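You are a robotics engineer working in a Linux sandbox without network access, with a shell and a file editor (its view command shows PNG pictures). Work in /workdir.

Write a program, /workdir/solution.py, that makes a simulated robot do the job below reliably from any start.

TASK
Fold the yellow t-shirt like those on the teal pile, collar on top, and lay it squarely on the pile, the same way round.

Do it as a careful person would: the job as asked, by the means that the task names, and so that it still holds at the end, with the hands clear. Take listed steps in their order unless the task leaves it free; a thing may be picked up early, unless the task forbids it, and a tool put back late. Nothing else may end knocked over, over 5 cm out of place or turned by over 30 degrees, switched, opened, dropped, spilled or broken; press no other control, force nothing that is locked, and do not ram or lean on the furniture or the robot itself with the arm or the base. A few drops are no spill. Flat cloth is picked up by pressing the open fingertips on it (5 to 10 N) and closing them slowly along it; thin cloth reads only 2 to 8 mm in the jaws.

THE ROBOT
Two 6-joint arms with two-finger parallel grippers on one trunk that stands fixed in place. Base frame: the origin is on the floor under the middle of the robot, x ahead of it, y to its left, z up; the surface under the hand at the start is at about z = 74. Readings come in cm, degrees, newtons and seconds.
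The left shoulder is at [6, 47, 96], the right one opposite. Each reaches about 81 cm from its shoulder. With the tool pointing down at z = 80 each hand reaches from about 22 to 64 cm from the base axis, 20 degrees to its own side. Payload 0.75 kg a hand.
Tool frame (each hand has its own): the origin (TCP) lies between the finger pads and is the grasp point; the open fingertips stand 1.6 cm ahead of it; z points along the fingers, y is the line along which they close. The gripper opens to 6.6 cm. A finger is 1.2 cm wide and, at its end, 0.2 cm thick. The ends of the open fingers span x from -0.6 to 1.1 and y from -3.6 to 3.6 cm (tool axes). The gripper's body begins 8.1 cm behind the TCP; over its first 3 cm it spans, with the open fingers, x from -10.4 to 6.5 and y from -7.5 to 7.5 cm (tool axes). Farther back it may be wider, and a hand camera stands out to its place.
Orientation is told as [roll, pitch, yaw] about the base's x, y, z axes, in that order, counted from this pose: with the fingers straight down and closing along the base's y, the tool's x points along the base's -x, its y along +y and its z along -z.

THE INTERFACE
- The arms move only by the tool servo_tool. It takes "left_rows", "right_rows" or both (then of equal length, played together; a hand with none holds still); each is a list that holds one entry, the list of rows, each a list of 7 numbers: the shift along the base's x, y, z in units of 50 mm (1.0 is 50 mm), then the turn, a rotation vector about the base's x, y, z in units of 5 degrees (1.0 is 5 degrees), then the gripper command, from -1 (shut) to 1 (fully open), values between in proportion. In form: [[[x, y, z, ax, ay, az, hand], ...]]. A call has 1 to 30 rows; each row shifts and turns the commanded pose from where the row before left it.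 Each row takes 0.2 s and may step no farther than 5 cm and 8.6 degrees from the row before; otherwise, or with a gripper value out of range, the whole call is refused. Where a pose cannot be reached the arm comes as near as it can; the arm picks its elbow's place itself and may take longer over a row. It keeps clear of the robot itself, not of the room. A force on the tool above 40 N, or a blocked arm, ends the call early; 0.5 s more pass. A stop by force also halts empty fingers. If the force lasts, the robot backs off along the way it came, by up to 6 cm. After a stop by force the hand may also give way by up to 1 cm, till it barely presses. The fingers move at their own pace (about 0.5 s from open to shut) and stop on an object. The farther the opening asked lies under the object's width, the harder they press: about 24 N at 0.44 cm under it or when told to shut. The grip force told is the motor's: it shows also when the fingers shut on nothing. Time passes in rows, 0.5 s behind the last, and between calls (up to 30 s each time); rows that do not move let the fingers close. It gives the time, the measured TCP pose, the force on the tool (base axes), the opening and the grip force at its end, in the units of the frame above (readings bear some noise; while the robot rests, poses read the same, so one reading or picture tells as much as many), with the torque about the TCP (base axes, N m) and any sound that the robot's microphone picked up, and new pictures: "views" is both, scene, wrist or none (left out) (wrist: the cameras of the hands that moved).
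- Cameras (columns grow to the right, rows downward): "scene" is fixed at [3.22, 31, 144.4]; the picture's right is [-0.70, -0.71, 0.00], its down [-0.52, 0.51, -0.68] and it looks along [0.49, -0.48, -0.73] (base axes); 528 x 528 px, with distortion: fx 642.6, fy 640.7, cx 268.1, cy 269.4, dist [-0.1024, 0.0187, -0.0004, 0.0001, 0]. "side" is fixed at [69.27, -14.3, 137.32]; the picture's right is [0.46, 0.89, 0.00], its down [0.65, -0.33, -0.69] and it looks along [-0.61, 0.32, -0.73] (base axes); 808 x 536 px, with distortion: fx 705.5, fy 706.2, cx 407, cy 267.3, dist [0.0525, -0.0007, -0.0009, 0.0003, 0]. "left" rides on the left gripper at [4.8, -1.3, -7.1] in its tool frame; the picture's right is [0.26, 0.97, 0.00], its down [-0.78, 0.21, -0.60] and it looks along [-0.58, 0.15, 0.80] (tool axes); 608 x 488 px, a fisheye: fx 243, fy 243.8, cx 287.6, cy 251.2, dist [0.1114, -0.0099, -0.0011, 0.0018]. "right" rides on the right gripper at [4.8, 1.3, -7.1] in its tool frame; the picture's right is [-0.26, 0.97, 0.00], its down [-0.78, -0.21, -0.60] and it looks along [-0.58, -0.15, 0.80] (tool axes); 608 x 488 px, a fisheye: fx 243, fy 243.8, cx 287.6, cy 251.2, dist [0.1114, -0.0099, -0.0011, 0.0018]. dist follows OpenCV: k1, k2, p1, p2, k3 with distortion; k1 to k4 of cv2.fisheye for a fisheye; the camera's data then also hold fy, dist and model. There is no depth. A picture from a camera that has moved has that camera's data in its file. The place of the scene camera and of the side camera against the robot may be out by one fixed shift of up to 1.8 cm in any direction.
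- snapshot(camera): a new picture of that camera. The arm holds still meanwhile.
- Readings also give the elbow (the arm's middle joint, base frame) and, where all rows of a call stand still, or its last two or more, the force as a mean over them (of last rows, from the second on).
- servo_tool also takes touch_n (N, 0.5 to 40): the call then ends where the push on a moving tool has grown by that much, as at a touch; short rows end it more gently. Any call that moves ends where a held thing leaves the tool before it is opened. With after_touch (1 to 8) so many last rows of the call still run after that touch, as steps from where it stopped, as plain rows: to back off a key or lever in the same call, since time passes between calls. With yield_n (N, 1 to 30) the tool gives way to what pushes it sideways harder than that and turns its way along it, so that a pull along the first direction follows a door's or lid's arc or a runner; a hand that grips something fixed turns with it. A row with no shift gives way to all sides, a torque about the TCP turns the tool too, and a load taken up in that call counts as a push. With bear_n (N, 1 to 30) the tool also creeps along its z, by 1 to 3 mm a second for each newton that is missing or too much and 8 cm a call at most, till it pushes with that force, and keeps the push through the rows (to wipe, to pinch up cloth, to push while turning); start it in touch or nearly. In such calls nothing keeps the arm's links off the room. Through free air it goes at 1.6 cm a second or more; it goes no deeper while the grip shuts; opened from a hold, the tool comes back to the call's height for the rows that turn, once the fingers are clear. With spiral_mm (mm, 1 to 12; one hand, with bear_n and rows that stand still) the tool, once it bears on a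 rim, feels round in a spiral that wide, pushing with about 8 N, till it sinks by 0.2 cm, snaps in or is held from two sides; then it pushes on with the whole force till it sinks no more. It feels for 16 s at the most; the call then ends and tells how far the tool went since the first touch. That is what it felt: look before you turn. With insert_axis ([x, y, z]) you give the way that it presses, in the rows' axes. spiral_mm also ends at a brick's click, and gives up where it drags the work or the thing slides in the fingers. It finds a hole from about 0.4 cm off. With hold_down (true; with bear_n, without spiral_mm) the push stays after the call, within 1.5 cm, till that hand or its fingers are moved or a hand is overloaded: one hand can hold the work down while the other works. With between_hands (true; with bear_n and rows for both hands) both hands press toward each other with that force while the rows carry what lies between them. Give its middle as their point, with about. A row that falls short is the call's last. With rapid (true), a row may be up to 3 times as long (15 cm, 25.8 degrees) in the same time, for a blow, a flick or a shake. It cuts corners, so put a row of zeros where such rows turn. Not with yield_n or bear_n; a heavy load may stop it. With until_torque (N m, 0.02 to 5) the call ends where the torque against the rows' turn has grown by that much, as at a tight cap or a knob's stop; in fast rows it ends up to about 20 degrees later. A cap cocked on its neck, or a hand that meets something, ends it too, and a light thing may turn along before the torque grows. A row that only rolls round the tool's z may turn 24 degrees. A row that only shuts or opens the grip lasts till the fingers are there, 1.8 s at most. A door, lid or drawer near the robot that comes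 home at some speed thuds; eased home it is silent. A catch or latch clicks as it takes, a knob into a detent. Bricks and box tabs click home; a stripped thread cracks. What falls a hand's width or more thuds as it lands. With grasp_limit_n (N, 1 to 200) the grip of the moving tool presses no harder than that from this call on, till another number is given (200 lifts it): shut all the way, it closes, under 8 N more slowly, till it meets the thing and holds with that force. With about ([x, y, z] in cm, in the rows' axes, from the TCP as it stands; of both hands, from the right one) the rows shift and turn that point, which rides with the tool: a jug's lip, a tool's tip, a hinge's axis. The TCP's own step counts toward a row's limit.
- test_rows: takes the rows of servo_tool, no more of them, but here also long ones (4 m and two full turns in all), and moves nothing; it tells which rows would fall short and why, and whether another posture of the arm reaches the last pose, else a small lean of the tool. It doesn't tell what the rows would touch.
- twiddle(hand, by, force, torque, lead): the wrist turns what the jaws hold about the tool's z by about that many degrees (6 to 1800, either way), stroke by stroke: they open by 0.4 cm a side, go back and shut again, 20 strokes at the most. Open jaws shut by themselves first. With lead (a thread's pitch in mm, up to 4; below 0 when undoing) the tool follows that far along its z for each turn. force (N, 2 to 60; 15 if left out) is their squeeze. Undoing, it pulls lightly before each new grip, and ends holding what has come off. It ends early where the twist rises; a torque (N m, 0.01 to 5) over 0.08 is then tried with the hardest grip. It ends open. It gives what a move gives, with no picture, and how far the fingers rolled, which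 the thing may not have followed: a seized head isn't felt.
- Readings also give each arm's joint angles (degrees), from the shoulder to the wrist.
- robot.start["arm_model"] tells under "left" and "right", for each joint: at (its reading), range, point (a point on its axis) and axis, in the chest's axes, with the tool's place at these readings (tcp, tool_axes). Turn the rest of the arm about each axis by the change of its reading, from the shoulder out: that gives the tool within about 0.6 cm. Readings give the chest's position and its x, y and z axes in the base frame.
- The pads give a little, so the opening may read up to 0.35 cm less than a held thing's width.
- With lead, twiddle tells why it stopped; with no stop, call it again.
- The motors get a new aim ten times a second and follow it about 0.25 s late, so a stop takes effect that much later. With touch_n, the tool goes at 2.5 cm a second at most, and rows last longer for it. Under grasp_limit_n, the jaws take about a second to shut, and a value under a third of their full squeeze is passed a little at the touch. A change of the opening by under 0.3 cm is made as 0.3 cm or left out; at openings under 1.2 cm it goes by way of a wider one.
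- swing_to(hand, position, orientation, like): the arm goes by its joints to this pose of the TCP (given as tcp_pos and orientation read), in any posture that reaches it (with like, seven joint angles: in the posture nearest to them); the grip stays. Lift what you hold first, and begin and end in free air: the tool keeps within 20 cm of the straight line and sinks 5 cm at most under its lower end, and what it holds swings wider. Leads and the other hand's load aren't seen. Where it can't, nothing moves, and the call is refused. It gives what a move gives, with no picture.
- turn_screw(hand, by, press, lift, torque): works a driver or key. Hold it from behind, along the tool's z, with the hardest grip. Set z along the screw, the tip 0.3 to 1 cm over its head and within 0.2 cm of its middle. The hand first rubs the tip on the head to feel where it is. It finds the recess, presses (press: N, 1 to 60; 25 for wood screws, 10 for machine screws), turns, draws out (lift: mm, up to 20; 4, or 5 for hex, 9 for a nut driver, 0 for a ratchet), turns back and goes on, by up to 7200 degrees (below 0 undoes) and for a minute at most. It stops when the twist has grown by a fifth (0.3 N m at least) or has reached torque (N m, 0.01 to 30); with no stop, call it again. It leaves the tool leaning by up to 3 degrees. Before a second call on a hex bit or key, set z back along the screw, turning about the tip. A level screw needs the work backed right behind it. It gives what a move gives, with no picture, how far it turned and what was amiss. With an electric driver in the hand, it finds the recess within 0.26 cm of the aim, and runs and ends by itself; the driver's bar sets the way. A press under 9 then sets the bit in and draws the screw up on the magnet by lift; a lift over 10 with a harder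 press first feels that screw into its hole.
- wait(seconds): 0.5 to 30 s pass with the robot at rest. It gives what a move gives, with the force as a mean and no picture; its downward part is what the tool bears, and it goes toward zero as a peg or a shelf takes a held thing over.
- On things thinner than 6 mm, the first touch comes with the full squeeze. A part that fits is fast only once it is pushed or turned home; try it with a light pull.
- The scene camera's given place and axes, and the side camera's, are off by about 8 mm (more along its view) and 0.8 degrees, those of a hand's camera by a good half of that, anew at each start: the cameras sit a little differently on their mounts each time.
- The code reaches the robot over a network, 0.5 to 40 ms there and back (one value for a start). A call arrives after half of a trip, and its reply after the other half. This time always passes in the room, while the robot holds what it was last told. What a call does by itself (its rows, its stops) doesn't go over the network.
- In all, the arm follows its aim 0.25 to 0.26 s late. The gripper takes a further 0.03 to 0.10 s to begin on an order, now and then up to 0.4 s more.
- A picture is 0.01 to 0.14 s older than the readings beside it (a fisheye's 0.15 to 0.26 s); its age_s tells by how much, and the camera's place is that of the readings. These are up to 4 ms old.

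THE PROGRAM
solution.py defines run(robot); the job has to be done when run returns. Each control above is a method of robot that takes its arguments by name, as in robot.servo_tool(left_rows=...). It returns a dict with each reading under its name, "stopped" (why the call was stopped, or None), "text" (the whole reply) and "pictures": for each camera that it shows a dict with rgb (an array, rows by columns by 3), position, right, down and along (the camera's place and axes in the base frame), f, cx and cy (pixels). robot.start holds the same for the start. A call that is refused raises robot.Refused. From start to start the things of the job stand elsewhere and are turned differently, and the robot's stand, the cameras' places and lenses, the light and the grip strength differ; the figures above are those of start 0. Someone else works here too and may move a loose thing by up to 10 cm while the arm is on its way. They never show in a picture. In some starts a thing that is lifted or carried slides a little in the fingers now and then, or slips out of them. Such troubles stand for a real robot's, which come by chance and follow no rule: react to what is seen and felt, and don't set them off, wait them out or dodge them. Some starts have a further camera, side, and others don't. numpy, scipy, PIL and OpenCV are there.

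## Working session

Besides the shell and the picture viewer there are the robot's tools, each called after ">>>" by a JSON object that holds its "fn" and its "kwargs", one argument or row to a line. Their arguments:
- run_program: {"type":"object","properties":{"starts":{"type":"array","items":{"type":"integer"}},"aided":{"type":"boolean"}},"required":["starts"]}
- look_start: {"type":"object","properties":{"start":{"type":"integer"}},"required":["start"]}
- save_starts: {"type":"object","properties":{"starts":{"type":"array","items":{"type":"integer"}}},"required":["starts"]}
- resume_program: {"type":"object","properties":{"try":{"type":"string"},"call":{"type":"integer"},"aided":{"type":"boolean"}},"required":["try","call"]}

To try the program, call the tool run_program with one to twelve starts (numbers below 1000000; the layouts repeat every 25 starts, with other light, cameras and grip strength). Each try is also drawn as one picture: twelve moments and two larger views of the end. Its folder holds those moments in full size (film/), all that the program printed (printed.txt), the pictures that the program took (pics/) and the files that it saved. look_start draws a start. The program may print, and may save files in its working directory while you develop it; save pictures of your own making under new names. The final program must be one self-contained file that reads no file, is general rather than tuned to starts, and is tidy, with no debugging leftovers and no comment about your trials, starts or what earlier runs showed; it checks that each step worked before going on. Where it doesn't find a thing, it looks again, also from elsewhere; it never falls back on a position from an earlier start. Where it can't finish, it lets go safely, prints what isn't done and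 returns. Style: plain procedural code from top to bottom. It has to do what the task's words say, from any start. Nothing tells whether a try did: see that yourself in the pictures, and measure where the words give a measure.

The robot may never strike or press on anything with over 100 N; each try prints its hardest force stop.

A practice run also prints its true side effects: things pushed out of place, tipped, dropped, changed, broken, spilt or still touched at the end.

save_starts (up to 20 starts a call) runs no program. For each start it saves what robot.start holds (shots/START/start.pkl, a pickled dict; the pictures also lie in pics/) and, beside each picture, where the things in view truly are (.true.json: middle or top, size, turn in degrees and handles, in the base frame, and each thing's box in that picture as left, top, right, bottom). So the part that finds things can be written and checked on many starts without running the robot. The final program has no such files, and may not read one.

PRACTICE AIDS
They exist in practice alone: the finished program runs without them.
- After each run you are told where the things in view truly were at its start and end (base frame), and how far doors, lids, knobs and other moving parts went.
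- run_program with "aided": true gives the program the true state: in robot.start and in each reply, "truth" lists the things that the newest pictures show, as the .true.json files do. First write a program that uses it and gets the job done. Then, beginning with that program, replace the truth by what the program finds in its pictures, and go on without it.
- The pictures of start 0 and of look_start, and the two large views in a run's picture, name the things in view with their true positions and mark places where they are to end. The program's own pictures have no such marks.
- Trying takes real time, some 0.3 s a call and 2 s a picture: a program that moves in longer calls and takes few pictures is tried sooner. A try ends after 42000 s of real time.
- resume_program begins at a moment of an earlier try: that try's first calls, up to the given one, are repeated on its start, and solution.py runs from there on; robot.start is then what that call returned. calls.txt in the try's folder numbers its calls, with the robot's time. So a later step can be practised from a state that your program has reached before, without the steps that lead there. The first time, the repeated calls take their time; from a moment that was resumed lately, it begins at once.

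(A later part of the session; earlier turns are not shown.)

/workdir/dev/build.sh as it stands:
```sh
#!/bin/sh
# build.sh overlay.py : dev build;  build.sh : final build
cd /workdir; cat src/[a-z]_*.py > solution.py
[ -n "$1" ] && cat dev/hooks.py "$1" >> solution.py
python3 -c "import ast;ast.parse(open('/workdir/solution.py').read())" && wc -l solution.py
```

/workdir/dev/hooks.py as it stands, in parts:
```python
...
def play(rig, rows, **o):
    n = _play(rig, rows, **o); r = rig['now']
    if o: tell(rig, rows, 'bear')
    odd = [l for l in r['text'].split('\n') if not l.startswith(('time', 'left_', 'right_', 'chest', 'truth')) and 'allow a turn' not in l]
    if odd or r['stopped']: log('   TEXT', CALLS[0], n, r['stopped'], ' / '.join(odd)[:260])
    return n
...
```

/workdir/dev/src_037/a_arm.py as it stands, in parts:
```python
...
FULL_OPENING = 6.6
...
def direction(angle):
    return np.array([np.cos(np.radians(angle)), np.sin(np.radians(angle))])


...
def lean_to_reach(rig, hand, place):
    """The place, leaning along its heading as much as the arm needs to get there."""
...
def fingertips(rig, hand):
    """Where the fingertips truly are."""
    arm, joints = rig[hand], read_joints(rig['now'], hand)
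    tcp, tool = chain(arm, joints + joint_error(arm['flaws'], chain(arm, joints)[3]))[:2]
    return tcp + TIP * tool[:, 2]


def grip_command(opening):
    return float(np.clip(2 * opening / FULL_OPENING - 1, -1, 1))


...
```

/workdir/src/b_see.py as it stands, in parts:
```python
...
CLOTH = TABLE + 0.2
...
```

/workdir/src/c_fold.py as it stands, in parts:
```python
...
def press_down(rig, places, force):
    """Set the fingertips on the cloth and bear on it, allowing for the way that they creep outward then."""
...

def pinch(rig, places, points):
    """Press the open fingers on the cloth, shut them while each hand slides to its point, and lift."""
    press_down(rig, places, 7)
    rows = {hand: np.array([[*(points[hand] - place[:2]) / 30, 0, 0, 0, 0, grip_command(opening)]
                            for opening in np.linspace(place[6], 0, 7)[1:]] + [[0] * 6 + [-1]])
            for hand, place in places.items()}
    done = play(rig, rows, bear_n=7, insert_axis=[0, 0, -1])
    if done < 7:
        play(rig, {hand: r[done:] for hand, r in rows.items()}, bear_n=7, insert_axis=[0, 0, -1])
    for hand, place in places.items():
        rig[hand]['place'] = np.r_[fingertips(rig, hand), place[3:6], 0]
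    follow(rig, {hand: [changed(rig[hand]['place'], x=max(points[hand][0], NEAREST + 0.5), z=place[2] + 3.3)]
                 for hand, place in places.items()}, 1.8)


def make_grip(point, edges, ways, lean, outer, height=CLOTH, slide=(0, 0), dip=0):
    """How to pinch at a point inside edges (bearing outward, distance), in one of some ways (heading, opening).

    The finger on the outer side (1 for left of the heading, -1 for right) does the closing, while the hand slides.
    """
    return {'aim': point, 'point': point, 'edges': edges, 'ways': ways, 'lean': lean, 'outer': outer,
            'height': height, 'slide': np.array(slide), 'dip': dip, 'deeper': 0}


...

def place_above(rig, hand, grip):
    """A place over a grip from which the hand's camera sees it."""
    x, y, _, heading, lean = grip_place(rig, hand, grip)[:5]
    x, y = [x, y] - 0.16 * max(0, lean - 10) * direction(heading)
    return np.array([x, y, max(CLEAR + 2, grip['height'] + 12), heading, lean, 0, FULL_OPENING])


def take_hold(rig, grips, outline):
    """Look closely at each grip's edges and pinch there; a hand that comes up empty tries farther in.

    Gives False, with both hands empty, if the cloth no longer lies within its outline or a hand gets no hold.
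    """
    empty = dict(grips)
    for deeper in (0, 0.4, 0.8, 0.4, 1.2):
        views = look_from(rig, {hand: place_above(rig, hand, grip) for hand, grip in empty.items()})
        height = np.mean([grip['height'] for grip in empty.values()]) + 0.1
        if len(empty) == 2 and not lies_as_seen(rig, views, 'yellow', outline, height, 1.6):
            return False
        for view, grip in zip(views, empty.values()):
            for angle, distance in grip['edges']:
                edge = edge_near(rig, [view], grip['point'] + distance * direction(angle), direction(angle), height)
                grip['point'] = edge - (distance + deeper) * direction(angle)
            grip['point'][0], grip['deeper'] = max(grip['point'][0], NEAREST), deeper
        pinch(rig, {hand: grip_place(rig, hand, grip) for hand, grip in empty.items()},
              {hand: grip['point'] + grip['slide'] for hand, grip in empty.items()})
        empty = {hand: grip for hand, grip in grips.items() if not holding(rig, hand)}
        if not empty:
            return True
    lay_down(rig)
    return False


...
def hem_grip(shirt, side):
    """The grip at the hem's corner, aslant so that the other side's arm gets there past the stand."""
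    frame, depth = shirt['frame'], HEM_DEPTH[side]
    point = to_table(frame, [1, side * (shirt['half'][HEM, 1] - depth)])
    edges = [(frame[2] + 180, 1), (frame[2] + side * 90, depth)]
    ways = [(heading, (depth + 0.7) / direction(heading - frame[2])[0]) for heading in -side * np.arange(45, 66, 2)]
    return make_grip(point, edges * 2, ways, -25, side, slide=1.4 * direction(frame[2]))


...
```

```bash
cd /workdir && cat src/d_pile.py; cat dev/e26.py
```

```text
# ---------------------------------------------------------------- the folded shirt

WAITING = np.array([53.5, 3.0, 50.0])       # the frame in which the folded shirt waits for the pile
MEETING = np.array([39.2, -23.0, 29.0])     # and one for the pile, at which both hands can draw the shirt onto it


def locate_packet(rig, views, level, guess):
    """The box of the folded yellow shirt, which lies on a level and is turned about as a guessed box is."""
    patch = patch_of(rig, views, 'yellow', level + PACKET_EDGE)
    if patch is None:
        return None
    points, grain = edge_points(rig, views, 'yellow', level + PACKET_EDGE)
    angle = guess['frame'][2] + (cv2.minAreaRect(patch.astype(np.float32))[2] - guess['frame'][2] + 45) % 90 - 45
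    fits = [fit_box(points, grain, rectangle, [*patch.mean(axis=0), start], guess['size'])
            for start in (guess['frame'][2], angle)]
    return min(fits, key=lambda fit: fit['miss'])


def look_at_packet(rig, guess):
    """The box of the folded shirt on the table, as both hands see it."""
    x, y = guess['frame'][:2]
    for height in (97, 104, 104):
        rest(rig)
        views = [view for ahead, heading in ((-8, 0), (4, -25)) for view in look_from(rig, {
            hand: np.array([np.clip(x + ahead, 30, 58), y + side * 13, height, side * heading, 0, 0, FULL_OPENING])
            for hand, side in SIDE.items()})]
        packet = locate_packet(rig, views, TABLE, guess)
        if packet and np.linalg.norm(packet['frame'][:2] - [x, y]) < 8:
            return packet
        x, y = packet['frame'][:2] if packet else (44, 0)
    raise RuntimeError('the folded shirt was not found')


def press_and_draw(rig, paths):
    """Press shut fingers on the cloth and draw it along over the table."""
    move(rig, {hand: [changed(path[0], z=CLEAR)] for hand, path in paths.items()})
    press_down(rig, {hand: path[0] for hand, path in paths.items()}, 4)
    settle(rig, paths)
    follow(rig, {hand: [changed(place, z=rig[hand]['place'][2]) for place in path[1:]] for hand, path in paths.items()},
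           2.0, bear_n=4, insert_axis=[0, 0, -1])
    settle(rig, paths)
    lift_hands(rig)


def turn_round(rig, packet):
    """Turn and shift the folded shirt to its waiting place, with a hand pressed on either side of its middle."""
    for _ in range(3):
        frames = np.linspace(packet['frame'], WAITING, 20)
        middle = frames[:, 2].mean()
        spot = 8.2 * direction(np.clip(82 - middle, -33, 33))
        poses = {'left': [-35, 0, 0], 'right': [35, 10, 10]}
        press_and_draw(rig, {hand: [np.r_[to_table(frame, side * spot), CLOTH + 0.6, poses[hand], 0]
                                    + [0, 0, 0, frame[2] - middle, 0, 0, 0] for frame in frames]
                             for hand, side in SIDE.items()})
        packet = look_at_packet(rig, {**packet, 'frame': WAITING})
        if is_near(packet['frame'], WAITING, 4, 15):
            return packet
    raise RuntimeError('the folded shirt could not be turned round')


def is_near(frame, goal, distance, angle):
    return np.hypot(np.linalg.norm(frame[:2] - goal[:2]) / distance, (frame[2] - goal[2]) / angle) < 1


# ---------------------------------------------------------------- sliding the pile

GYRATION = 8.2                 # mean distance of the pile's underside from its middle
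STAND = 19.0                   # the robot's stand ends here
RIGHTMOST = -62.0              # the pile's middle is pushed no farther to the right


def near_edge(frames, size):
    """How far ahead of the robot the pile begins, in one frame or in each of several."""
    return frames[..., 0] - np.abs(direction(frames[..., 2])).T @ size / 2


def arc_frames(start, way, length, angle, shares):
    """The pile's frames at shares of an arc on which it turns by an angle, pushed square to one of its sides."""
    chord = length * shares * np.sinc(shares * angle / 360) * direction(start[2] + way + shares * angle / 2)
    return start + np.array([*chord, shares * angle]).T


def arc_towards(start, goal):
    """The way, length and angle of the arc that ends nearest to a frame."""
    angle, offset = goal[2] - start[2], goal[:2] - start[:2]
    way = 90 * round((bearing(offset) - start[2] - angle / 2) / 90)
    return (way + 90) % 360 - 90, offset @ direction(start[2] + way + angle / 2) / np.sinc(angle / 360) + 0.01, angle


def make_stroke(start, arc, size):
    """The path of the two open fingers that push the pile along an arc. Its strain is 1 at the end of the side."""
    way, length, angle = arc
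    depth, width = size[::-1] / 2 if way % 180 else size / 2 + [1.5 * (way == 180), 0]
    offset = -GYRATION ** 2 * np.radians(angle) / length
    frames = arc_frames(start, *arc, np.linspace(0, 1, int(length / 2 + abs(angle) / 6) + 2))
    headings = frames[:, 2] + way
    aside = np.clip(offset, 4.7 - width, width - 4.7)
    tips = frames[:, :2] + (aside * direction(headings + 90) - (depth - 0.1) * direction(headings)).T
    return {'frames': frames, 'tips': np.r_[[tips[0] - 3 * direction(headings[0])], tips],
            'headings': np.r_[headings[0], headings], 'length': length + abs(angle) / 6,
            'strain': abs(offset) / (width - 2.5)}


def stroke_cost(rig, stroke, size, obstacle):
    """How long and how doubtful a stroke is: strained, near the stand or an obstacle, far out or hard to reach."""
    frames, tips = stroke['frames'], stroke['tips']
    nearest = near_edge(frames, size)
    margins = [nearest.min() - min(STAND + 1, nearest[0] - 1.5), tips[:, 0].min() - STAND - 8.3,
               frames[:, 1].min() - min(RIGHTMOST, frames[0, 1] - 2), 5 * (1 - stroke['strain']),
               57 - np.linalg.norm(tips - rig['right']['points'][1, :2], axis=1).max()]
    if obstacle:
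        rim = np.r_[rectangle(size), (rectangle(size) + np.roll(rectangle(size), 1, axis=0)) / 2]
        fingers = [tips + side * 3.5 * direction(stroke['headings'] + 90).T for side in (1, -1)]
        points = np.concatenate(fingers + [to_table(frame, rim) for frame in frames])
        margins.append(beyond(rectangle(obstacle['size']), to_frame(obstacle['frame'], points)).min() - 1)
    doubt = np.interp(margins, [-100, 0, 2], [10000, 12, 0]).sum()
    return 25 + stroke['length'] + 15 * stroke['strain'] ** 2 + doubt


def next_stroke(rig, pile, goal, leeway, obstacle):
    """The first stroke of the best way found, in up to three strokes, to bring the pile within a leeway of a goal."""
    chance, ways = np.random.default_rng(0), []
    for detours in [0] * 100 + [1, 2, 2] * 6000:
        arcs = [(90 * chance.integers(-1, 3), length, min(7 * length, 70) * chance.uniform(-1, 1))
                for length in chance.triangular(1.5, 3, 30, detours)]
        frames = [pile['frame']]
        for arc in arcs:
            frames.append(arc_frames(frames[-1], *arc, 1))
        arcs.append(arc_towards(frames[-1], goal + chance.normal(0, 0.3, 3) * leeway))
        miss = np.linalg.norm((arc_frames(frames[-1], *arcs[-1], 1) - goal) / leeway)
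        if miss < 0.8:
            strokes = [make_stroke(frame, arc, pile['size']) for frame, arc in zip(frames, arcs)]
            cost = sum(stroke_cost(rig, stroke, pile['size'], obstacle) for stroke in strokes)
            ways.append((cost + 100 * miss ** 2, strokes[0]))
    return min(ways, key=lambda way: way[0])[1]


def come_down_beside(rig, place, heading):
    """Lower the right hand by feel beside the pile, farther back if it meets anything. Gives where it got down."""
    for back in (0, 2.5, 5):
        low = place - np.r_[back * direction(heading), np.zeros(5)]
        move(rig, {'right': [changed(low, z=CLEAR + 2), changed(low, z=PILE_TOP + 2)]})
        if follow(rig, {'right': [low]}, 2, touch_n=14) or fingertips(rig, 'right')[2] < TABLE + 2:
            return low
        lift_hands(rig)
    raise RuntimeError('the fingers found no room beside the pile')


def pushing_path(rig, stroke):
    """The right hand's places on a stroke; it goes back first where the wrist would not turn so far."""
    twists = stroke['headings'] - bearing((stroke['tips'] - rig['right']['points'][1, :2]).T)
    about = 180 * np.sign(twists[0]) if np.abs(twists).max() > 155 else 0
    return [np.array([*tip, TABLE + 1.1, heading - about, -20 if about else 20, 0, FULL_OPENING])
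            for tip, heading in zip(stroke['tips'], stroke['headings'])]


def pile_lies_as_seen(rig, pile, stroke):
    views = look_from(rig, {'right': changed(pushing_path(rig, stroke)[0], z=CLEAR + 2)})
    return lies_as_seen(rig, views, 'teal', to_table(pile['frame'], rectangle(pile['size'] - 1)), PILE_EDGE, 2.6)


def push_along(rig, stroke, pile):
    """Push the pile along a stroke by its lowest shirt."""
    path = pushing_path(rig, stroke)
    after = path[-1] - np.r_[2 * direction(stroke['headings'][-1]), np.zeros(5)]
    path[0] = come_down_beside(rig, path[0], stroke['headings'][0])
    if follow(rig, {'right': [*path, path[-1]]}, 2.0) > len(path):
        follow(rig, {'right': [after, changed(after, z=PILE_TOP + 3)]}, 1.0)
    pile['frame'] = stroke['frames'][-1]


def look_at_load(rig, guess):
    """The box of the folded shirt on the pile."""
    for aside in (0, -12, 12):
        load = locate_packet(rig, look_over(rig, guess['frame'][:2] + [0, aside]), PILE_TOP, guess)
        if load:
            return load
    raise RuntimeError('the folded shirt was not seen on the pile')


def look_at_pile(rig, pile):
    """Bring the pile's frame up to date; once the yellow shirt covers the pile, by way of that."""
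    if 'load' in pile:
        frame = look_at_load(rig, pile)['frame'] - [0, 0, pile['load'][2]]
        pile['frame'] = np.r_[to_table(frame, -pile['load'][:2]), frame[2]]
    else:
        frame = locate_pile(rig, pile['frame'][:2])['frame']
        pile['frame'] = np.r_[frame[:2], pile['frame'][2] + (frame[2] - pile['frame'][2] + 90) % 180 - 90]


def slide_pile(rig, pile, goal, leeway, obstacle=None):
    """Push the pile, looking after each stroke, until it is within a leeway of a goal and clear of the stand."""
    for count in range(9):
        clear = near_edge(pile['frame'], pile['size']) > STAND
        if clear and is_near(pile['frame'], goal, *np.multiply(leeway, 1 + 0.1 * count)):
            return
        stroke = next_stroke(rig, pile, goal, np.r_[leeway[0], leeway], obstacle)
        if 'home' in pile or count > 1 or pile_lies_as_seen(rig, pile, stroke):
            pile.setdefault('home', pile['frame'])
            push_along(rig, stroke, pile)
        look_at_pile(rig, pile)
    raise RuntimeError('the pile could not be slid to its place')


# ---------------------------------------------------------------- onto the pile

TOLERANCE = 2.5                # on a neatly folded shirt's size and edges
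# The fold's way onto the pile: how far it is short of its place, and how high over the pile.
CLIMB = [(27.5, 1.5), (23.5, 5), (16.5, 6), (9, 6.5)]
HOVER = [(1.8, 6.5)]
LANDING = [(0.4, 4), (0, 1.8)]


def fold_corner_grips(packet, pile):
    """The grips at both ends of the fold, on the table or on the pile."""
    frame, grips, inset = packet['frame'], {}, 2.4
    for hand, side in SIDE.items():
        point = to_table(frame, (packet['size'] / 2 - inset) * [-1, side])
        edges = [(frame[2] + 180, inset), (frame[2] + side * 90, inset), (frame[2] + side * 135, 1.3 * inset)]
        on_pile = beyond(rectangle(pile['size']), to_frame(pile['frame'], point[None]))[0] < 1
        grips[hand] = make_grip(point, edges, [(frame[2] - 90 - side * 45, 4.6)], 20 * (side > 0), -1,
                                (PILE_TOP if on_pile else TABLE) + 0.7)
    return grips


def draw_fold(rig, packet, pile, grips, stations):
    """Draw the held fold through stations over the pile. Gives whether both hands still hold it.

    The cloth trails the hands a little, and the more so the thinner their grip.
    """
    frame, paths = pile['frame'] + [0, 0, 0.05 * (pile['frame'][2] - packet['frame'][2])], {}
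    for hand, side in SIDE.items():
        lag = np.interp(rig['now'][hand + '_opening'], [0.16, 0.22, 0.35], [2.5, 1.5, 0.9])
        held = to_frame(packet['frame'], grips[hand]['point']) + [-lag, side * 0.5]
        pose = frame[2] - 90 - side * 45, grips[hand]['lean'], 0
        paths[hand] = [np.array([*to_table(frame, held + [ahead, 0]), PILE_TOP + up, *pose, 0])
                       for ahead, up in stations]
    done = 0
    for _ in range(3):
        done += follow(rig, {hand: path[done:] for hand, path in paths.items()}, 1.4)
        if done == len(stations) or not all(holding(rig, hand) for hand in HANDS):
            break
    return all(holding(rig, hand) for hand in HANDS)


def follow_pile(rig, pile):
    """Bring the pile's place up to date from its near end, seen below the held fold. Gives how far it has slid."""
    rig['now'] = rig['robot'].wait(seconds=0.5)
    points, grain = edge_points(rig, [take_view(rig, hand) for hand in HANDS], 'teal', PILE_EDGE)
    outline, before = collar_shape(pile['size'] - 1), pile['frame']

    def misses(middle):
        return beyond(outline, to_frame(np.r_[middle, before[2]], points)) / grain

    if len(points) > 100:
        pile['frame'] = np.r_[robust_fit(misses, before[:2], 3), before[2]]
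    return np.linalg.norm(pile['frame'] - before)


def land_fold(rig, packet, pile, grips):
    """Draw the held fold over the pile, following that if it slides along, and lower it. Gives whether it held."""
    distance = np.linalg.norm(packet['frame'][:2] - pile['frame'][:2])
    climb = [station for station in CLIMB if station[0] < distance + 3.5]
    for stations in [climb or HOVER] + [HOVER] * 3:
        if not draw_fold(rig, packet, pile, grips, stations):
            return False
        if follow_pile(rig, pile) < 1 and stations is HOVER:
            break
    return draw_fold(rig, packet, pile, grips, LANDING)


def draw_onto_pile(rig, packet, pile):
    """Take the folded shirt by the ends of its fold and draw it up onto the pile, anew if it slips. Gives its box."""
    for _ in range(4):
        grips = fold_corner_grips(packet, pile)
        rest(rig)
        if take_hold(rig, grips, to_table(packet['frame'], rectangle(packet['size']))):
            if land_fold(rig, packet, pile, grips):
                let_go(rig, {hand: 2 * direction(pile['frame'][2] + side * 125) for hand, side in SIDE.items()})
                return look_at_load(rig, {**packet, 'frame': pile['frame']})
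            lay_down(rig)
        packet = look_at_packet(rig, packet)
    raise RuntimeError('the folded shirt could not be drawn onto the pile')


def report(load, pile):
    """Say how the folded shirt lies on the pile, and whether that is neat."""
    corners = to_frame(pile['frame'], to_table(load['frame'], rectangle(load['size'])))
    edges = np.abs(np.r_[corners.max(axis=0), -corners.min(axis=0)] - np.tile(pile['size'] / 2, 2)).max()
    sizes = np.abs(load['size'] - pile['size']).max()
    print('The shirt is folded to {:.1f} x {:.1f} cm and lies on the pile,'.format(*load['size']),
          f'turned by {pile["load"][2]:.0f} degrees, its edges within {edges:.1f} cm of the pile\'s.')
    if max(edges, sizes) > TOLERANCE:
        print(f'Not done: its size and edges are not all within {TOLERANCE} cm of those of the pile.')


# ---------------------------------------------------------------- the job

def fold_onto_pile(rig, pile):
    shirt, views = survey(rig)
    patch = patch_of(rig, views, 'teal', PILE_EDGE)
    pile.update(locate_pile(rig, REST['right'][:2] if patch is None else patch.mean(axis=0)))
    fold_sides(rig, shirt, pile)
    fold_in_half(rig, shirt)
    guess = {'frame': np.r_[to_table(shirt['frame'], [9, 0]), shirt['frame'][2] + 180], 'size': pile['size']}
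    packet = look_at_packet(rig, guess)
    if np.abs(packet['size'] - pile['size']).max() > 2 * TOLERANCE:
        raise RuntimeError('the shirt did not come to the size of those on the pile')
    packet = turn_round(rig, packet)
    look_at_pile(rig, pile)
    slide_pile(rig, pile, MEETING, (2.8, 13), packet)
    load = draw_onto_pile(rig, packet, pile)
    pile['load'] = np.r_[to_frame(pile['frame'], load['frame'][:2]), load['frame'][2] - pile['frame'][2]]
    report(load, pile)


def put_pile_back(rig, pile):
    """Slide the pile home, stopping just short of the robot's stand, and take the hands away."""
    if 'home' in pile:
        short = np.clip(STAND + 2.5 - near_edge(pile['home'], pile['size']), 0, 2.3)
        slide_pile(rig, pile, pile['home'] + [short, 0, 0], (1.9 - 0.25 * short, 10))
    rest(rig)


def run(robot):
    rig = {'robot': robot, 'now': robot.start, **{hand: make_arm(robot.start, hand) for hand in HANDS}}
    pile = {}
    for step, aim in ((fold_onto_pile, 'folding the shirt onto the pile'), (put_pile_back, 'putting the pile back')):
        try:
            step(rig, pile)
        except (RuntimeError, ValueError, robot.Refused) as trouble:
            print(f'Not done: {aim}, since {trouble}.')
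            lay_down(rig)
            follow(rig, {hand: [changed(rig[hand]['place'], z=REST[hand][2]), REST[hand]] for hand in HANDS}, 3)
KINDS = [dict(k='A', rep=1), dict(k='B'), dict(k='C', along=1.8), dict(k='D', force=10), dict(k='E', dip=2.5)]
def run(robot):
    robot = Spy(robot); rig = {'robot': robot, 'now': robot.start, **{hand: make_arm(robot.start, hand) for hand in HANDS}}
    shirt, views = survey(rig); pile = {'frame': true_pile(), 'size': np.array([22.9, 18.9])}
    globals()['HEM_REACH'] = 5.5; HEM_DEPTH[1] = 1.7; hand = 'right'
    relocate(rig, shirt); bring_in_reach(rig, shirt, 1, pile); rest(rig); out = []
    grip = hem_grip(shirt, 1); frame = shirt['frame']
    for i in range(10):
        c = KINDS[(i * (1 + variant() // 25 % 3) + variant()) % 5]; rep = c.get('rep', 3); grip['dip'] = c.get('dip', 0); F = c.get('force', 7)
        grip['edges'] = [(frame[2] + 180, c.get('along', 1)), (frame[2] + 90, 1.7)] * 2
        view = look_from(rig, {hand: place_above(rig, hand, grip)})[0]
        for angle, distance in grip['edges']:
            grip['point'] = edge_near(rig, [view], grip['point'] + distance * direction(angle), direction(angle), CLOTH + .1) - distance * direction(angle)
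        grip['point'][0] = max(grip['point'][0], NEAREST)
        place = grip_place(rig, hand, grip); point = grip['point'] + grip['slide']
        press_down(rig, {hand: place}, F)
        O = np.repeat(np.linspace(place[6], 0, 7), rep)[rep - rep // 2:][:6 * rep]
        rows = np.array([[*(point - place[:2]) / 30 / rep, 0, 0, 0, 0, grip_command(o)] for o in O] + [[0] * 6 + [-1]])
        done = play(rig, {hand: rows}, bear_n=F, insert_axis=[0, 0, -1])
        if done < len(rows): play(rig, {hand: rows[done:]}, bear_n=F, insert_axis=[0, 0, -1])
        rig[hand]['place'] = P = np.r_[fingertips(rig, hand), place[3:6], 0]
        follow(rig, {hand: [changed(P, x=max(point[0], NEAREST + 0.5), z=place[2] + 3.3)]}, 1.8)
        out.append(f"{c['k']}{rig['now']['right_opening']:.2f}"); log('TRIAL', c['k'], rig['now']['right_opening'], place, P[:2] - point)
        if holding(rig, hand):
            x, y = to_table(frame, [c.get('along', 1) + 0.3, shirt['half'][HEM, 1] - 1.5])
            follow(rig, {hand: [changed(P, x=x, y=y, z=CLOTH + 1.3)]}, 1.5); let_go(rig, {hand: direction(frame[2] + 90)})
    print(' '.join(out))
```

```bash
cd /workdir && cp -r src dev/src_046 && python3 - <<'E'
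p='src/c_fold.py'; s=open(p).read()
old=s[s.index("def pinch(rig"):s.index("    for hand, place in places.items():\n        rig[hand]['place'] = np.r_[fingertips(rig, hand), place[3:6], 0]")]
new='''def closing_rows(place, point):
    """Rows that shut the fingers in six steps while the hand slides to a point, most slowly on flat cloth."""
    beats = 3 if place[2] <= CLOTH else 1
    openings = np.repeat(np.linspace(place[6], 0, 7), beats)[beats - beats // 2:][:6 * beats]
    shift = (point - place[:2]) / len(openings) / 5
    return np.array([[*shift, 0, 0, 0, 0, grip_command(opening)] for opening in openings] + [[0] * 6 + [-1]])


def pinch(rig, places, points):
    """Press the open fingers on the cloth, shut them while each hand slides to its point, and lift."""
    press_down(rig, places, 7)
    rows = {hand: closing_rows(place, points[hand]) for hand, place in places.items()}
    done = play(rig, rows, bear_n=7, insert_axis=[0, 0, -1])
    if all(done < len(r) for r in rows.values()):
        play(rig, {hand: r[done:] for hand, r in rows.items()}, bear_n=7, insert_axis=[0, 0, -1])
'''
s=s.replace(old,new)
old=s[s.index("def make_grip("):s.index("def place_above(")]
new='''def make_grip(point, edges, ways, lean, outer, height=CLOTH, slide=(0, 0), tilt=0):
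    """How to pinch at a point inside edges (bearing outward, distance), in one of some ways (heading, opening).

    The finger on the outer side (1 for left of the heading, -1 for right) does the closing, while the hand slides.
    """
    return {'aim': point, 'point': point, 'edges': edges, 'ways': ways, 'lean': lean, 'outer': outer,
            'height': height, 'slide': np.array(slide), 'tilt': tilt, 'deeper': 0}


def grip_place(rig, hand, grip):
    """The place at which the open fingers come down, in the first of a grip's ways that is in easy reach."""
    for heading, opening in grip['ways']:
        opening = min(opening + grip['deeper'], FULL_OPENING)
        middle = grip['point'] + grip['outer'] * opening / 2 * direction(heading + 90)
        place = lean_to_reach(rig, hand, [*middle, grip['height'], heading, grip['lean'], grip['tilt'], opening])
        if abs(place[4] - grip['lean']) < 5:
            break
    return place


'''
s=s.replace(old,new)
s=s.replace("return make_grip(point, edges * 2, ways, -25, side, slide=1.4 * direction(frame[2]))","return make_grip(point, edges * 2, ways, -25, side, slide=1.4 * direction(frame[2]), tilt=-2.5 * (side > 0))")
s=s.replace("for deeper in (0, 0.4, 0.8, 0.4, 1.2):","for deeper in (0, 0, 0.4, 0.8, 1.2):")
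s=s.replace("a hand that comes up empty tries farther in.","a hand that comes up empty tries again, then farther in.")
open(p,'w').write(s)
E
grep -n "Look closely" src/c_fold.py | awk '{print length($0)}'; dev/build.sh && python3 dev/lint.py x | grep -v "^unused"
```

```text
118
1275 solution.py
never used ['ARMPIT', 'run']
long []
```

>>> {"fn": "run_program", "kwargs": {
  "starts": [501,509,514,515,519,500,502,503,505,507,511,513]
}}

```text
start 501: the program ran to its end; ended at 349 s after 229 calls; force stops 0; side effects: none; picture: runs/047_start501/film.png
truly, at the start (base frame, cm): yellow t-shirt middle [42.6, 10.3, 74.2], its own corners (two of the hem, then the upper outer ends) [[18.4, -4.8, 74.2], [20.6, 28.4, 74.2], [55.7, 34.7, 74.3], [52.4, -15.7, 74.3]], the middle of its top edge [62.8, 8.9, 74.2], 100% lying open; folded teal t-shirt middle [49.2, -30.9, 77.1], turned -86.0 degrees; folded teal t-shirt middle [50.6, -31.5, 75.0], turned -89.0 degrees
truly, at the end (base frame, cm): yellow t-shirt middle [48.3, -31.5, 79.3], its own corners (two of the hem, then the upper outer ends) [[58.8, -24.9, 78.9], [60.1, -31.7, 79.2], [49.5, -27.5, 78.8], [51.4, -36.2, 80.5]], the middle of its top edge [58.1, -30.5, 78.8], 28% lying open; folded teal t-shirt middle [49.7, -31.2, 77.1], turned -85.0 degrees; folded teal t-shirt middle [50.3, -30.6, 75.0], turned -84.0 degrees
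The shirt is folded to 21.6 x 19.5 cm and lies on the pile, turned by 5 degrees, its edges within 1.8 cm of the pile's.

start 509: the program ran to its end; ended at 327 s after 215 calls; force stops 0; side effects: none; picture: runs/047_start509/film.png
truly, at the start (base frame, cm): yellow t-shirt middle [43.0, 3.5, 74.2], its own corners (two of the hem, then the upper outer ends) [[18.3, -10.8, 74.2], [21.6, 22.4, 74.2], [56.9, 27.5, 74.3], [52.0, -22.7, 74.3]], the middle of its top edge [63.2, 1.6, 74.2], 100% lying open; folded teal t-shirt middle [46.7, -40.4, 77.1], turned -61.0 degrees; folded teal t-shirt middle [47.9, -40.9, 75.0], turned -63.0 degrees
truly, at the end (base frame, cm): yellow t-shirt middle [45.0, -41.6, 79.2], its own corners (two of the hem, then the upper outer ends) [[53.8, -35.3, 79.6], [57.3, -39.9, 80.0], [43.4, -38.1, 79.0], [49.9, -45.4, 79.6]], the middle of its top edge [53.9, -37.3, 79.3], 28% lying open; folded teal t-shirt middle [46.4, -40.5, 77.1], turned -62.0 degrees; folded teal t-shirt middle [47.0, -40.7, 75.0], turned -62.0 degrees
The shirt is folded to 21.6 x 18.8 cm and lies on the pile, turned by -2 degrees, its edges within 1.5 cm of the pile's.

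start 514: the program ran to its end; ended at 358 s after 231 calls; force stops 0; side effects: none; picture: runs/047_start514/film.png
truly, at the start (base frame, cm): yellow t-shirt middle [41.5, -1.2, 74.2], its own corners (two of the hem, then the upper outer ends) [[18.7, -18.4, 74.2], [18.0, 14.9, 74.2], [52.4, 24.3, 74.3], [53.6, -26.2, 74.3]], the middle of its top edge [61.8, -0.7, 74.2], 100% lying open; folded teal t-shirt middle [40.8, -47.0, 77.1], turned -73.0 degrees
truly, at the end (base frame, cm): yellow t-shirt middle [38.0, -47.2, 79.4], its own corners (two of the hem, then the upper outer ends) [[47.6, -40.6, 79.3], [50.6, -45.5, 79.7], [36.6, -41.7, 80.3], [36.0, -48.3, 79.7]], the middle of its top edge [47.0, -44.5, 79.8], 28% lying open; folded teal t-shirt middle [40.2, -47.0, 77.1], turned -73.0 degrees; folded teal t-shirt middle [41.4, -46.4, 75.0], turned -74.0 degrees
The shirt is folded to 22.3 x 19.5 cm and lies on the pile, turned by 2 degrees, its edges within 1.1 cm of the pile's.

start 515: the program ran to its end; ended at 461 s after 285 calls; force stops 0; side effects: none; picture: runs/047_start515/film.png
truly, at the start (base frame, cm): yellow t-shirt middle [42.1, -0.4, 74.2], its own corners (two of the hem, then the upper outer ends) [[20.0, -18.4, 74.2], [18.0, 14.9, 74.2], [52.1, 25.5, 74.3], [55.1, -24.9, 74.3]], the middle of its top edge [62.4, 0.8, 74.2], 100% lying open; folded teal t-shirt middle [36.6, -46.7, 77.1], turned -110.0 degrees; folded teal t-shirt middle [37.2, -47.5, 75.0], turned -112.0 degrees
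truly, at the end (base frame, cm): yellow t-shirt middle [33.5, -44.5, 79.2], its own corners (two of the hem, then the upper outer ends) [[45.5, -43.7, 79.3], [42.6, -51.7, 79.2], [37.0, -40.2, 80.3], [32.8, -45.8, 78.6]], the middle of its top edge [42.7, -48.0, 78.7], 29% lying open; folded teal t-shirt middle [35.2, -46.6, 77.1], turned -108.0 degrees; folded teal t-shirt middle [39.8, -47.4, 75.0], turned -108.0 degrees
The shirt is folded to 21.4 x 19.5 cm and lies on the pile, turned by 9 degrees, its edges within 3.5 cm of the pile's.
Not done: its size and edges are not all within 2.5 cm of those of the pile.

start 519: the program ran to its end; ended at 362 s after 227 calls; force stops 0; side effects: none; picture: runs/047_start519/film.png
truly, at the start (base frame, cm): yellow t-shirt middle [43.1, 13.5, 74.2], its own corners (two of the hem, then the upper outer ends) [[21.9, -5.6, 74.2], [18.3, 27.5, 74.2], [51.7, 39.8, 74.3], [57.3, -10.4, 74.3]], the middle of its top edge [63.3, 15.7, 74.2], 100% lying open; folded teal t-shirt middle [35.7, -31.8, 77.1], turned -55.0 degrees; folded teal t-shirt middle [36.9, -32.2, 75.0], turned -58.0 degrees
truly, at the end (base frame, cm): yellow t-shirt middle [34.1, -31.7, 79.3], its own corners (two of the hem, then the upper outer ends) [[41.8, -21.7, 80.1], [47.0, -29.6, 79.4], [32.0, -30.3, 78.7], [38.8, -34.2, 80.1]], the middle of its top edge [41.7, -26.6, 79.0], 29% lying open; folded teal t-shirt middle [35.7, -31.2, 77.1], turned -63.0 degrees; folded teal t-shirt middle [36.3, -31.3, 75.0], turned -64.0 degrees
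The shirt is folded to 22.5 x 19.6 cm and lies on the pile, turned by 0 degrees, its edges within 0.7 cm of the pile's.

start 500: the program ran to its end; ended at 389 s after 240 calls; force stops 0; side effects: none; picture: runs/047_start500/film.png
truly, at the start (base frame, cm): yellow t-shirt middle [42.2, 4.2, 74.2], its own corners (two of the hem, then the upper outer ends) [[19.1, -12.6, 74.2], [19.0, 20.7, 74.2], [53.6, 29.5, 74.3], [53.8, -21.0, 74.3]], the middle of its top edge [62.5, 4.3, 74.2], 100% lying open; folded teal t-shirt middle [37.1, -42.4, 77.1], turned -88.0 degrees; folded teal t-shirt middle [38.2, -43.1, 75.0], turned -90.0 degrees
truly, at the end (base frame, cm): yellow t-shirt middle [35.5, -43.1, 79.3], its own corners (two of the hem, then the upper outer ends) [[46.5, -38.2, 80.4], [46.9, -45.6, 79.8], [34.9, -39.1, 78.9], [38.4, -47.7, 79.7]], the middle of its top edge [45.3, -43.4, 78.7], 27% lying open; folded teal t-shirt middle [36.9, -42.5, 77.1], turned -89.0 degrees; folded teal t-shirt middle [38.3, -42.6, 75.0], turned -90.0 degrees
The shirt is folded to 21.6 x 19.1 cm and lies on the pile, turned by 0 degrees, its edges within 1.1 cm of the pile's.

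start 502: the program ran to its end; ended at 283 s after 190 calls; force stops 0; side effects: none; picture: runs/047_start502/film.png
truly, at the start (base frame, cm): yellow t-shirt middle [42.3, 5.0, 74.2], its own corners (two of the hem, then the upper outer ends) [[18.1, -10.2, 74.2], [20.3, 23.1, 74.2], [55.4, 29.4, 74.3], [52.1, -21.0, 74.3]], the middle of its top edge [62.5, 3.7, 74.2], 100% lying open; folded teal t-shirt middle [39.9, -40.4, 77.1], turned -109.0 degrees; folded teal t-shirt middle [40.5, -41.3, 75.0], turned -111.0 degrees; stand mixer middle [80.0, 58.0, 105.2], turned 90.0 degrees
truly, at the end (base frame, cm): yellow t-shirt middle [38.5, -38.8, 79.3], its own corners (two of the hem, then the upper outer ends) [[49.9, -40.3, 79.6], [47.3, -47.3, 79.3], [36.7, -35.5, 79.0], [40.3, -43.9, 79.5]], the middle of its top edge [47.4, -43.0, 78.7], 27% lying open; folded teal t-shirt middle [39.3, -40.0, 77.1], turned -113.0 degrees; folded teal t-shirt middle [40.8, -40.2, 75.0], turned -114.0 degrees
The shirt is folded to 21.1 x 18.6 cm and lies on the pile, turned by 2 degrees, its edges within 1.2 cm of the pile's.

start 503: the program ran to its end; ended at 301 s after 202 calls; force stops 0; side effects: none; picture: runs/047_start503/film.png
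truly, at the start (base frame, cm): yellow t-shirt middle [42.7, 1.3, 74.2], its own corners (two of the hem, then the upper outer ends) [[19.2, -14.9, 74.2], [19.9, 18.4, 74.2], [54.7, 26.3, 74.3], [53.7, -24.2, 74.3]], the middle of its top edge [63.0, 0.9, 74.2], 100% lying open; folded teal t-shirt middle [42.5, -36.6, 77.1], turned -91.0 degrees; folded teal t-shirt middle [43.6, -37.5, 75.0], turned -94.0 degrees
truly, at the end (base frame, cm): yellow t-shirt middle [40.6, -36.7, 79.3], its own corners (two of the hem, then the upper outer ends) [[51.4, -37.4, 79.3], [52.1, -40.7, 79.7], [40.5, -31.9, 79.0], [44.0, -41.1, 79.7]], the middle of its top edge [50.0, -37.5, 79.4], 27% lying open; folded teal t-shirt middle [41.5, -36.6, 77.1], turned -93.0 degrees; folded teal t-shirt middle [42.6, -37.1, 75.0], turned -95.0 degrees
The shirt is folded to 21.6 x 18.7 cm and lies on the pile, turned by 0 degrees, its edges within 1.4 cm of the pile's.

start 505: the program ran to its end; ended at 336 s after 216 calls; force stops 0; side effects: none; picture: runs/047_start505/film.png
truly, at the start (base frame, cm): yellow t-shirt middle [42.3, 1.7, 74.2], its own corners (two of the hem, then the upper outer ends) [[19.2, -15.1, 74.2], [19.1, 18.2, 74.2], [53.7, 27.0, 74.3], [53.9, -23.5, 74.3]], the middle of its top edge [62.6, 1.8, 74.2], 100% lying open; folded teal t-shirt middle [38.2, -38.4, 77.1], turned -88.0 degrees; folded teal t-shirt middle [39.3, -39.2, 75.0], turned -91.0 degrees
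truly, at the end (base frame, cm): yellow t-shirt middle [36.0, -37.8, 79.4], its own corners (two of the hem, then the upper outer ends) [[46.8, -34.1, 80.1], [48.3, -40.4, 79.1], [32.2, -36.6, 79.1], [37.6, -42.0, 79.7]], the middle of its top edge [45.7, -36.4, 79.1], 28% lying open; folded teal t-shirt middle [38.4, -38.5, 77.1], turned -85.0 degrees; folded teal t-shirt middle [39.7, -38.0, 75.0], turned -87.0 degrees
The shirt is folded to 21.6 x 19.2 cm and lies on the pile, turned by 1 degrees, its edges within 1.3 cm of the pile's.

start 507: the program ran to its end; ended at 339 s after 224 calls; force stops 0; side effects: none; picture: runs/047_start507/film.png
truly, at the start (base frame, cm): yellow t-shirt middle [42.9, 1.9, 74.2], its own corners (two of the hem, then the upper outer ends) [[18.5, -12.7, 74.2], [21.2, 20.4, 74.2], [56.4, 26.2, 74.3], [52.3, -24.1, 74.3]], the middle of its top edge [63.1, 0.3, 74.2], 100% lying open; folded teal t-shirt middle [38.7, -39.4, 77.1], turned -81.0 degrees; folded teal t-shirt middle [40.0, -39.5, 75.0], turned -84.0 degrees
truly, at the end (base frame, cm): yellow t-shirt middle [35.8, -39.1, 79.3], its own corners (two of the hem, then the upper outer ends) [[47.8, -36.7, 79.4], [48.1, -41.8, 79.6], [37.3, -34.8, 78.9], [37.1, -43.8, 79.7]], the middle of its top edge [44.7, -38.7, 79.2], 29% lying open; folded teal t-shirt middle [37.7, -39.3, 77.1], turned -88.0 degrees; folded teal t-shirt middle [39.0, -39.2, 75.0], turned -89.0 degrees
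The shirt is folded to 22.1 x 19.6 cm and lies on the pile, turned by -2 degrees, its edges within 1.5 cm of the pile's.

start 511: the program ran to its end; ended at 305 s after 208 calls; force stops 0; side effects: none; picture: runs/047_start511/film.png
truly, at the start (base frame, cm): yellow t-shirt middle [43.4, 6.7, 74.2], its own corners (two of the hem, then the upper outer ends) [[20.9, -10.7, 74.2], [19.7, 22.5, 74.2], [54.0, 32.3, 74.3], [55.8, -18.1, 74.3]], the middle of its top edge [63.7, 7.4, 74.2], 100% lying open; folded teal t-shirt middle [39.9, -30.0, 77.1], turned -100.0 degrees; folded teal t-shirt middle [40.7, -31.4, 75.0], turned -102.0 degrees
truly, at the end (base frame, cm): yellow t-shirt middle [38.9, -30.8, 79.4], its own corners (two of the hem, then the upper outer ends) [[51.3, -27.3, 79.4], [49.3, -36.4, 79.4], [39.5, -28.6, 78.6], [40.6, -35.9, 80.4]], the middle of its top edge [48.6, -31.5, 78.7], 29% lying open; folded teal t-shirt middle [40.3, -30.1, 77.1], turned -98.0 degrees; folded teal t-shirt middle [41.3, -31.1, 75.0], turned -100.0 degrees
The shirt is folded to 21.7 x 19.7 cm and lies on the pile, turned by 1 degrees, its edges within 1.0 cm of the pile's.

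start 513: the program ran to its end; ended at 339 s after 215 calls; force stops 0; side effects: none; picture: runs/047_start513/film.png
truly, at the start (base frame, cm): yellow t-shirt middle [44.8, 7.7, 74.2], its own corners (two of the hem, then the upper outer ends) [[21.2, -8.3, 74.2], [22.1, 25.0, 74.2], [57.0, 32.6, 74.3], [55.6, -17.9, 74.3]], the middle of its top edge [65.1, 7.1, 74.2], 100% lying open; folded teal t-shirt middle [36.3, -34.7, 77.1], turned -109.0 degrees; folded teal t-shirt middle [36.9, -35.6, 75.0], turned -112.0 degrees
truly, at the end (base frame, cm): yellow t-shirt middle [35.8, -34.0, 79.3], its own corners (two of the hem, then the upper outer ends) [[47.8, -34.0, 79.2], [45.0, -42.1, 79.2], [33.9, -34.0, 78.9], [36.2, -39.0, 80.1]], the middle of its top edge [45.1, -37.6, 78.8], 29% lying open; folded teal t-shirt middle [36.9, -34.5, 77.1], turned -114.0 degrees; folded teal t-shirt middle [37.9, -34.5, 75.0], turned -114.0 degrees
The shirt is folded to 21.4 x 20.2 cm and lies on the pile, turned by 2 degrees, its edges within 1.7 cm of the pile's.
```

>>> {"fn": "save_starts", "kwargs": {
  "starts": [501,509,514,515,519,500,502,503,505,507,511,513]
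}}

```text
shots/501: start.pkl, pics/000_scene.true.json, pics/000_right.true.json, pics/000_left.true.json, pics/000_side.true.json
shots/509: start.pkl, pics/000_scene.true.json, pics/000_right.true.json, pics/000_left.true.json, pics/000_side.true.json
shots/514: start.pkl, pics/000_scene.true.json, pics/000_right.true.json, pics/000_left.true.json, pics/000_side.true.json
shots/515: start.pkl, pics/000_scene.true.json, pics/000_right.true.json, pics/000_left.true.json, pics/000_side.true.json
shots/519: start.pkl, pics/000_scene.true.json, pics/000_right.true.json, pics/000_left.true.json, pics/000_side.true.json
shots/500: start.pkl, pics/000_scene.true.json, pics/000_right.true.json, pics/000_left.true.json, pics/000_side.true.json
shots/502: start.pkl, pics/000_scene.true.json, pics/000_right.true.json, pics/000_left.true.json, pics/000_side.true.json
shots/503: start.pkl, pics/000_scene.true.json, pics/000_right.true.json, pics/000_left.true.json, pics/000_side.true.json
shots/505: start.pkl, pics/000_scene.true.json, pics/000_right.true.json, pics/000_left.true.json, pics/000_side.true.json
shots/507: start.pkl, pics/000_scene.true.json, pics/000_right.true.json, pics/000_left.true.json, pics/000_side.true.json
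shots/511: start.pkl, pics/000_scene.true.json, pics/000_right.true.json, pics/000_left.true.json, pics/000_side.true.json
shots/513: start.pkl, pics/000_scene.true.json, pics/000_right.true.json, pics/000_left.true.json, pics/000_side.true.json
```

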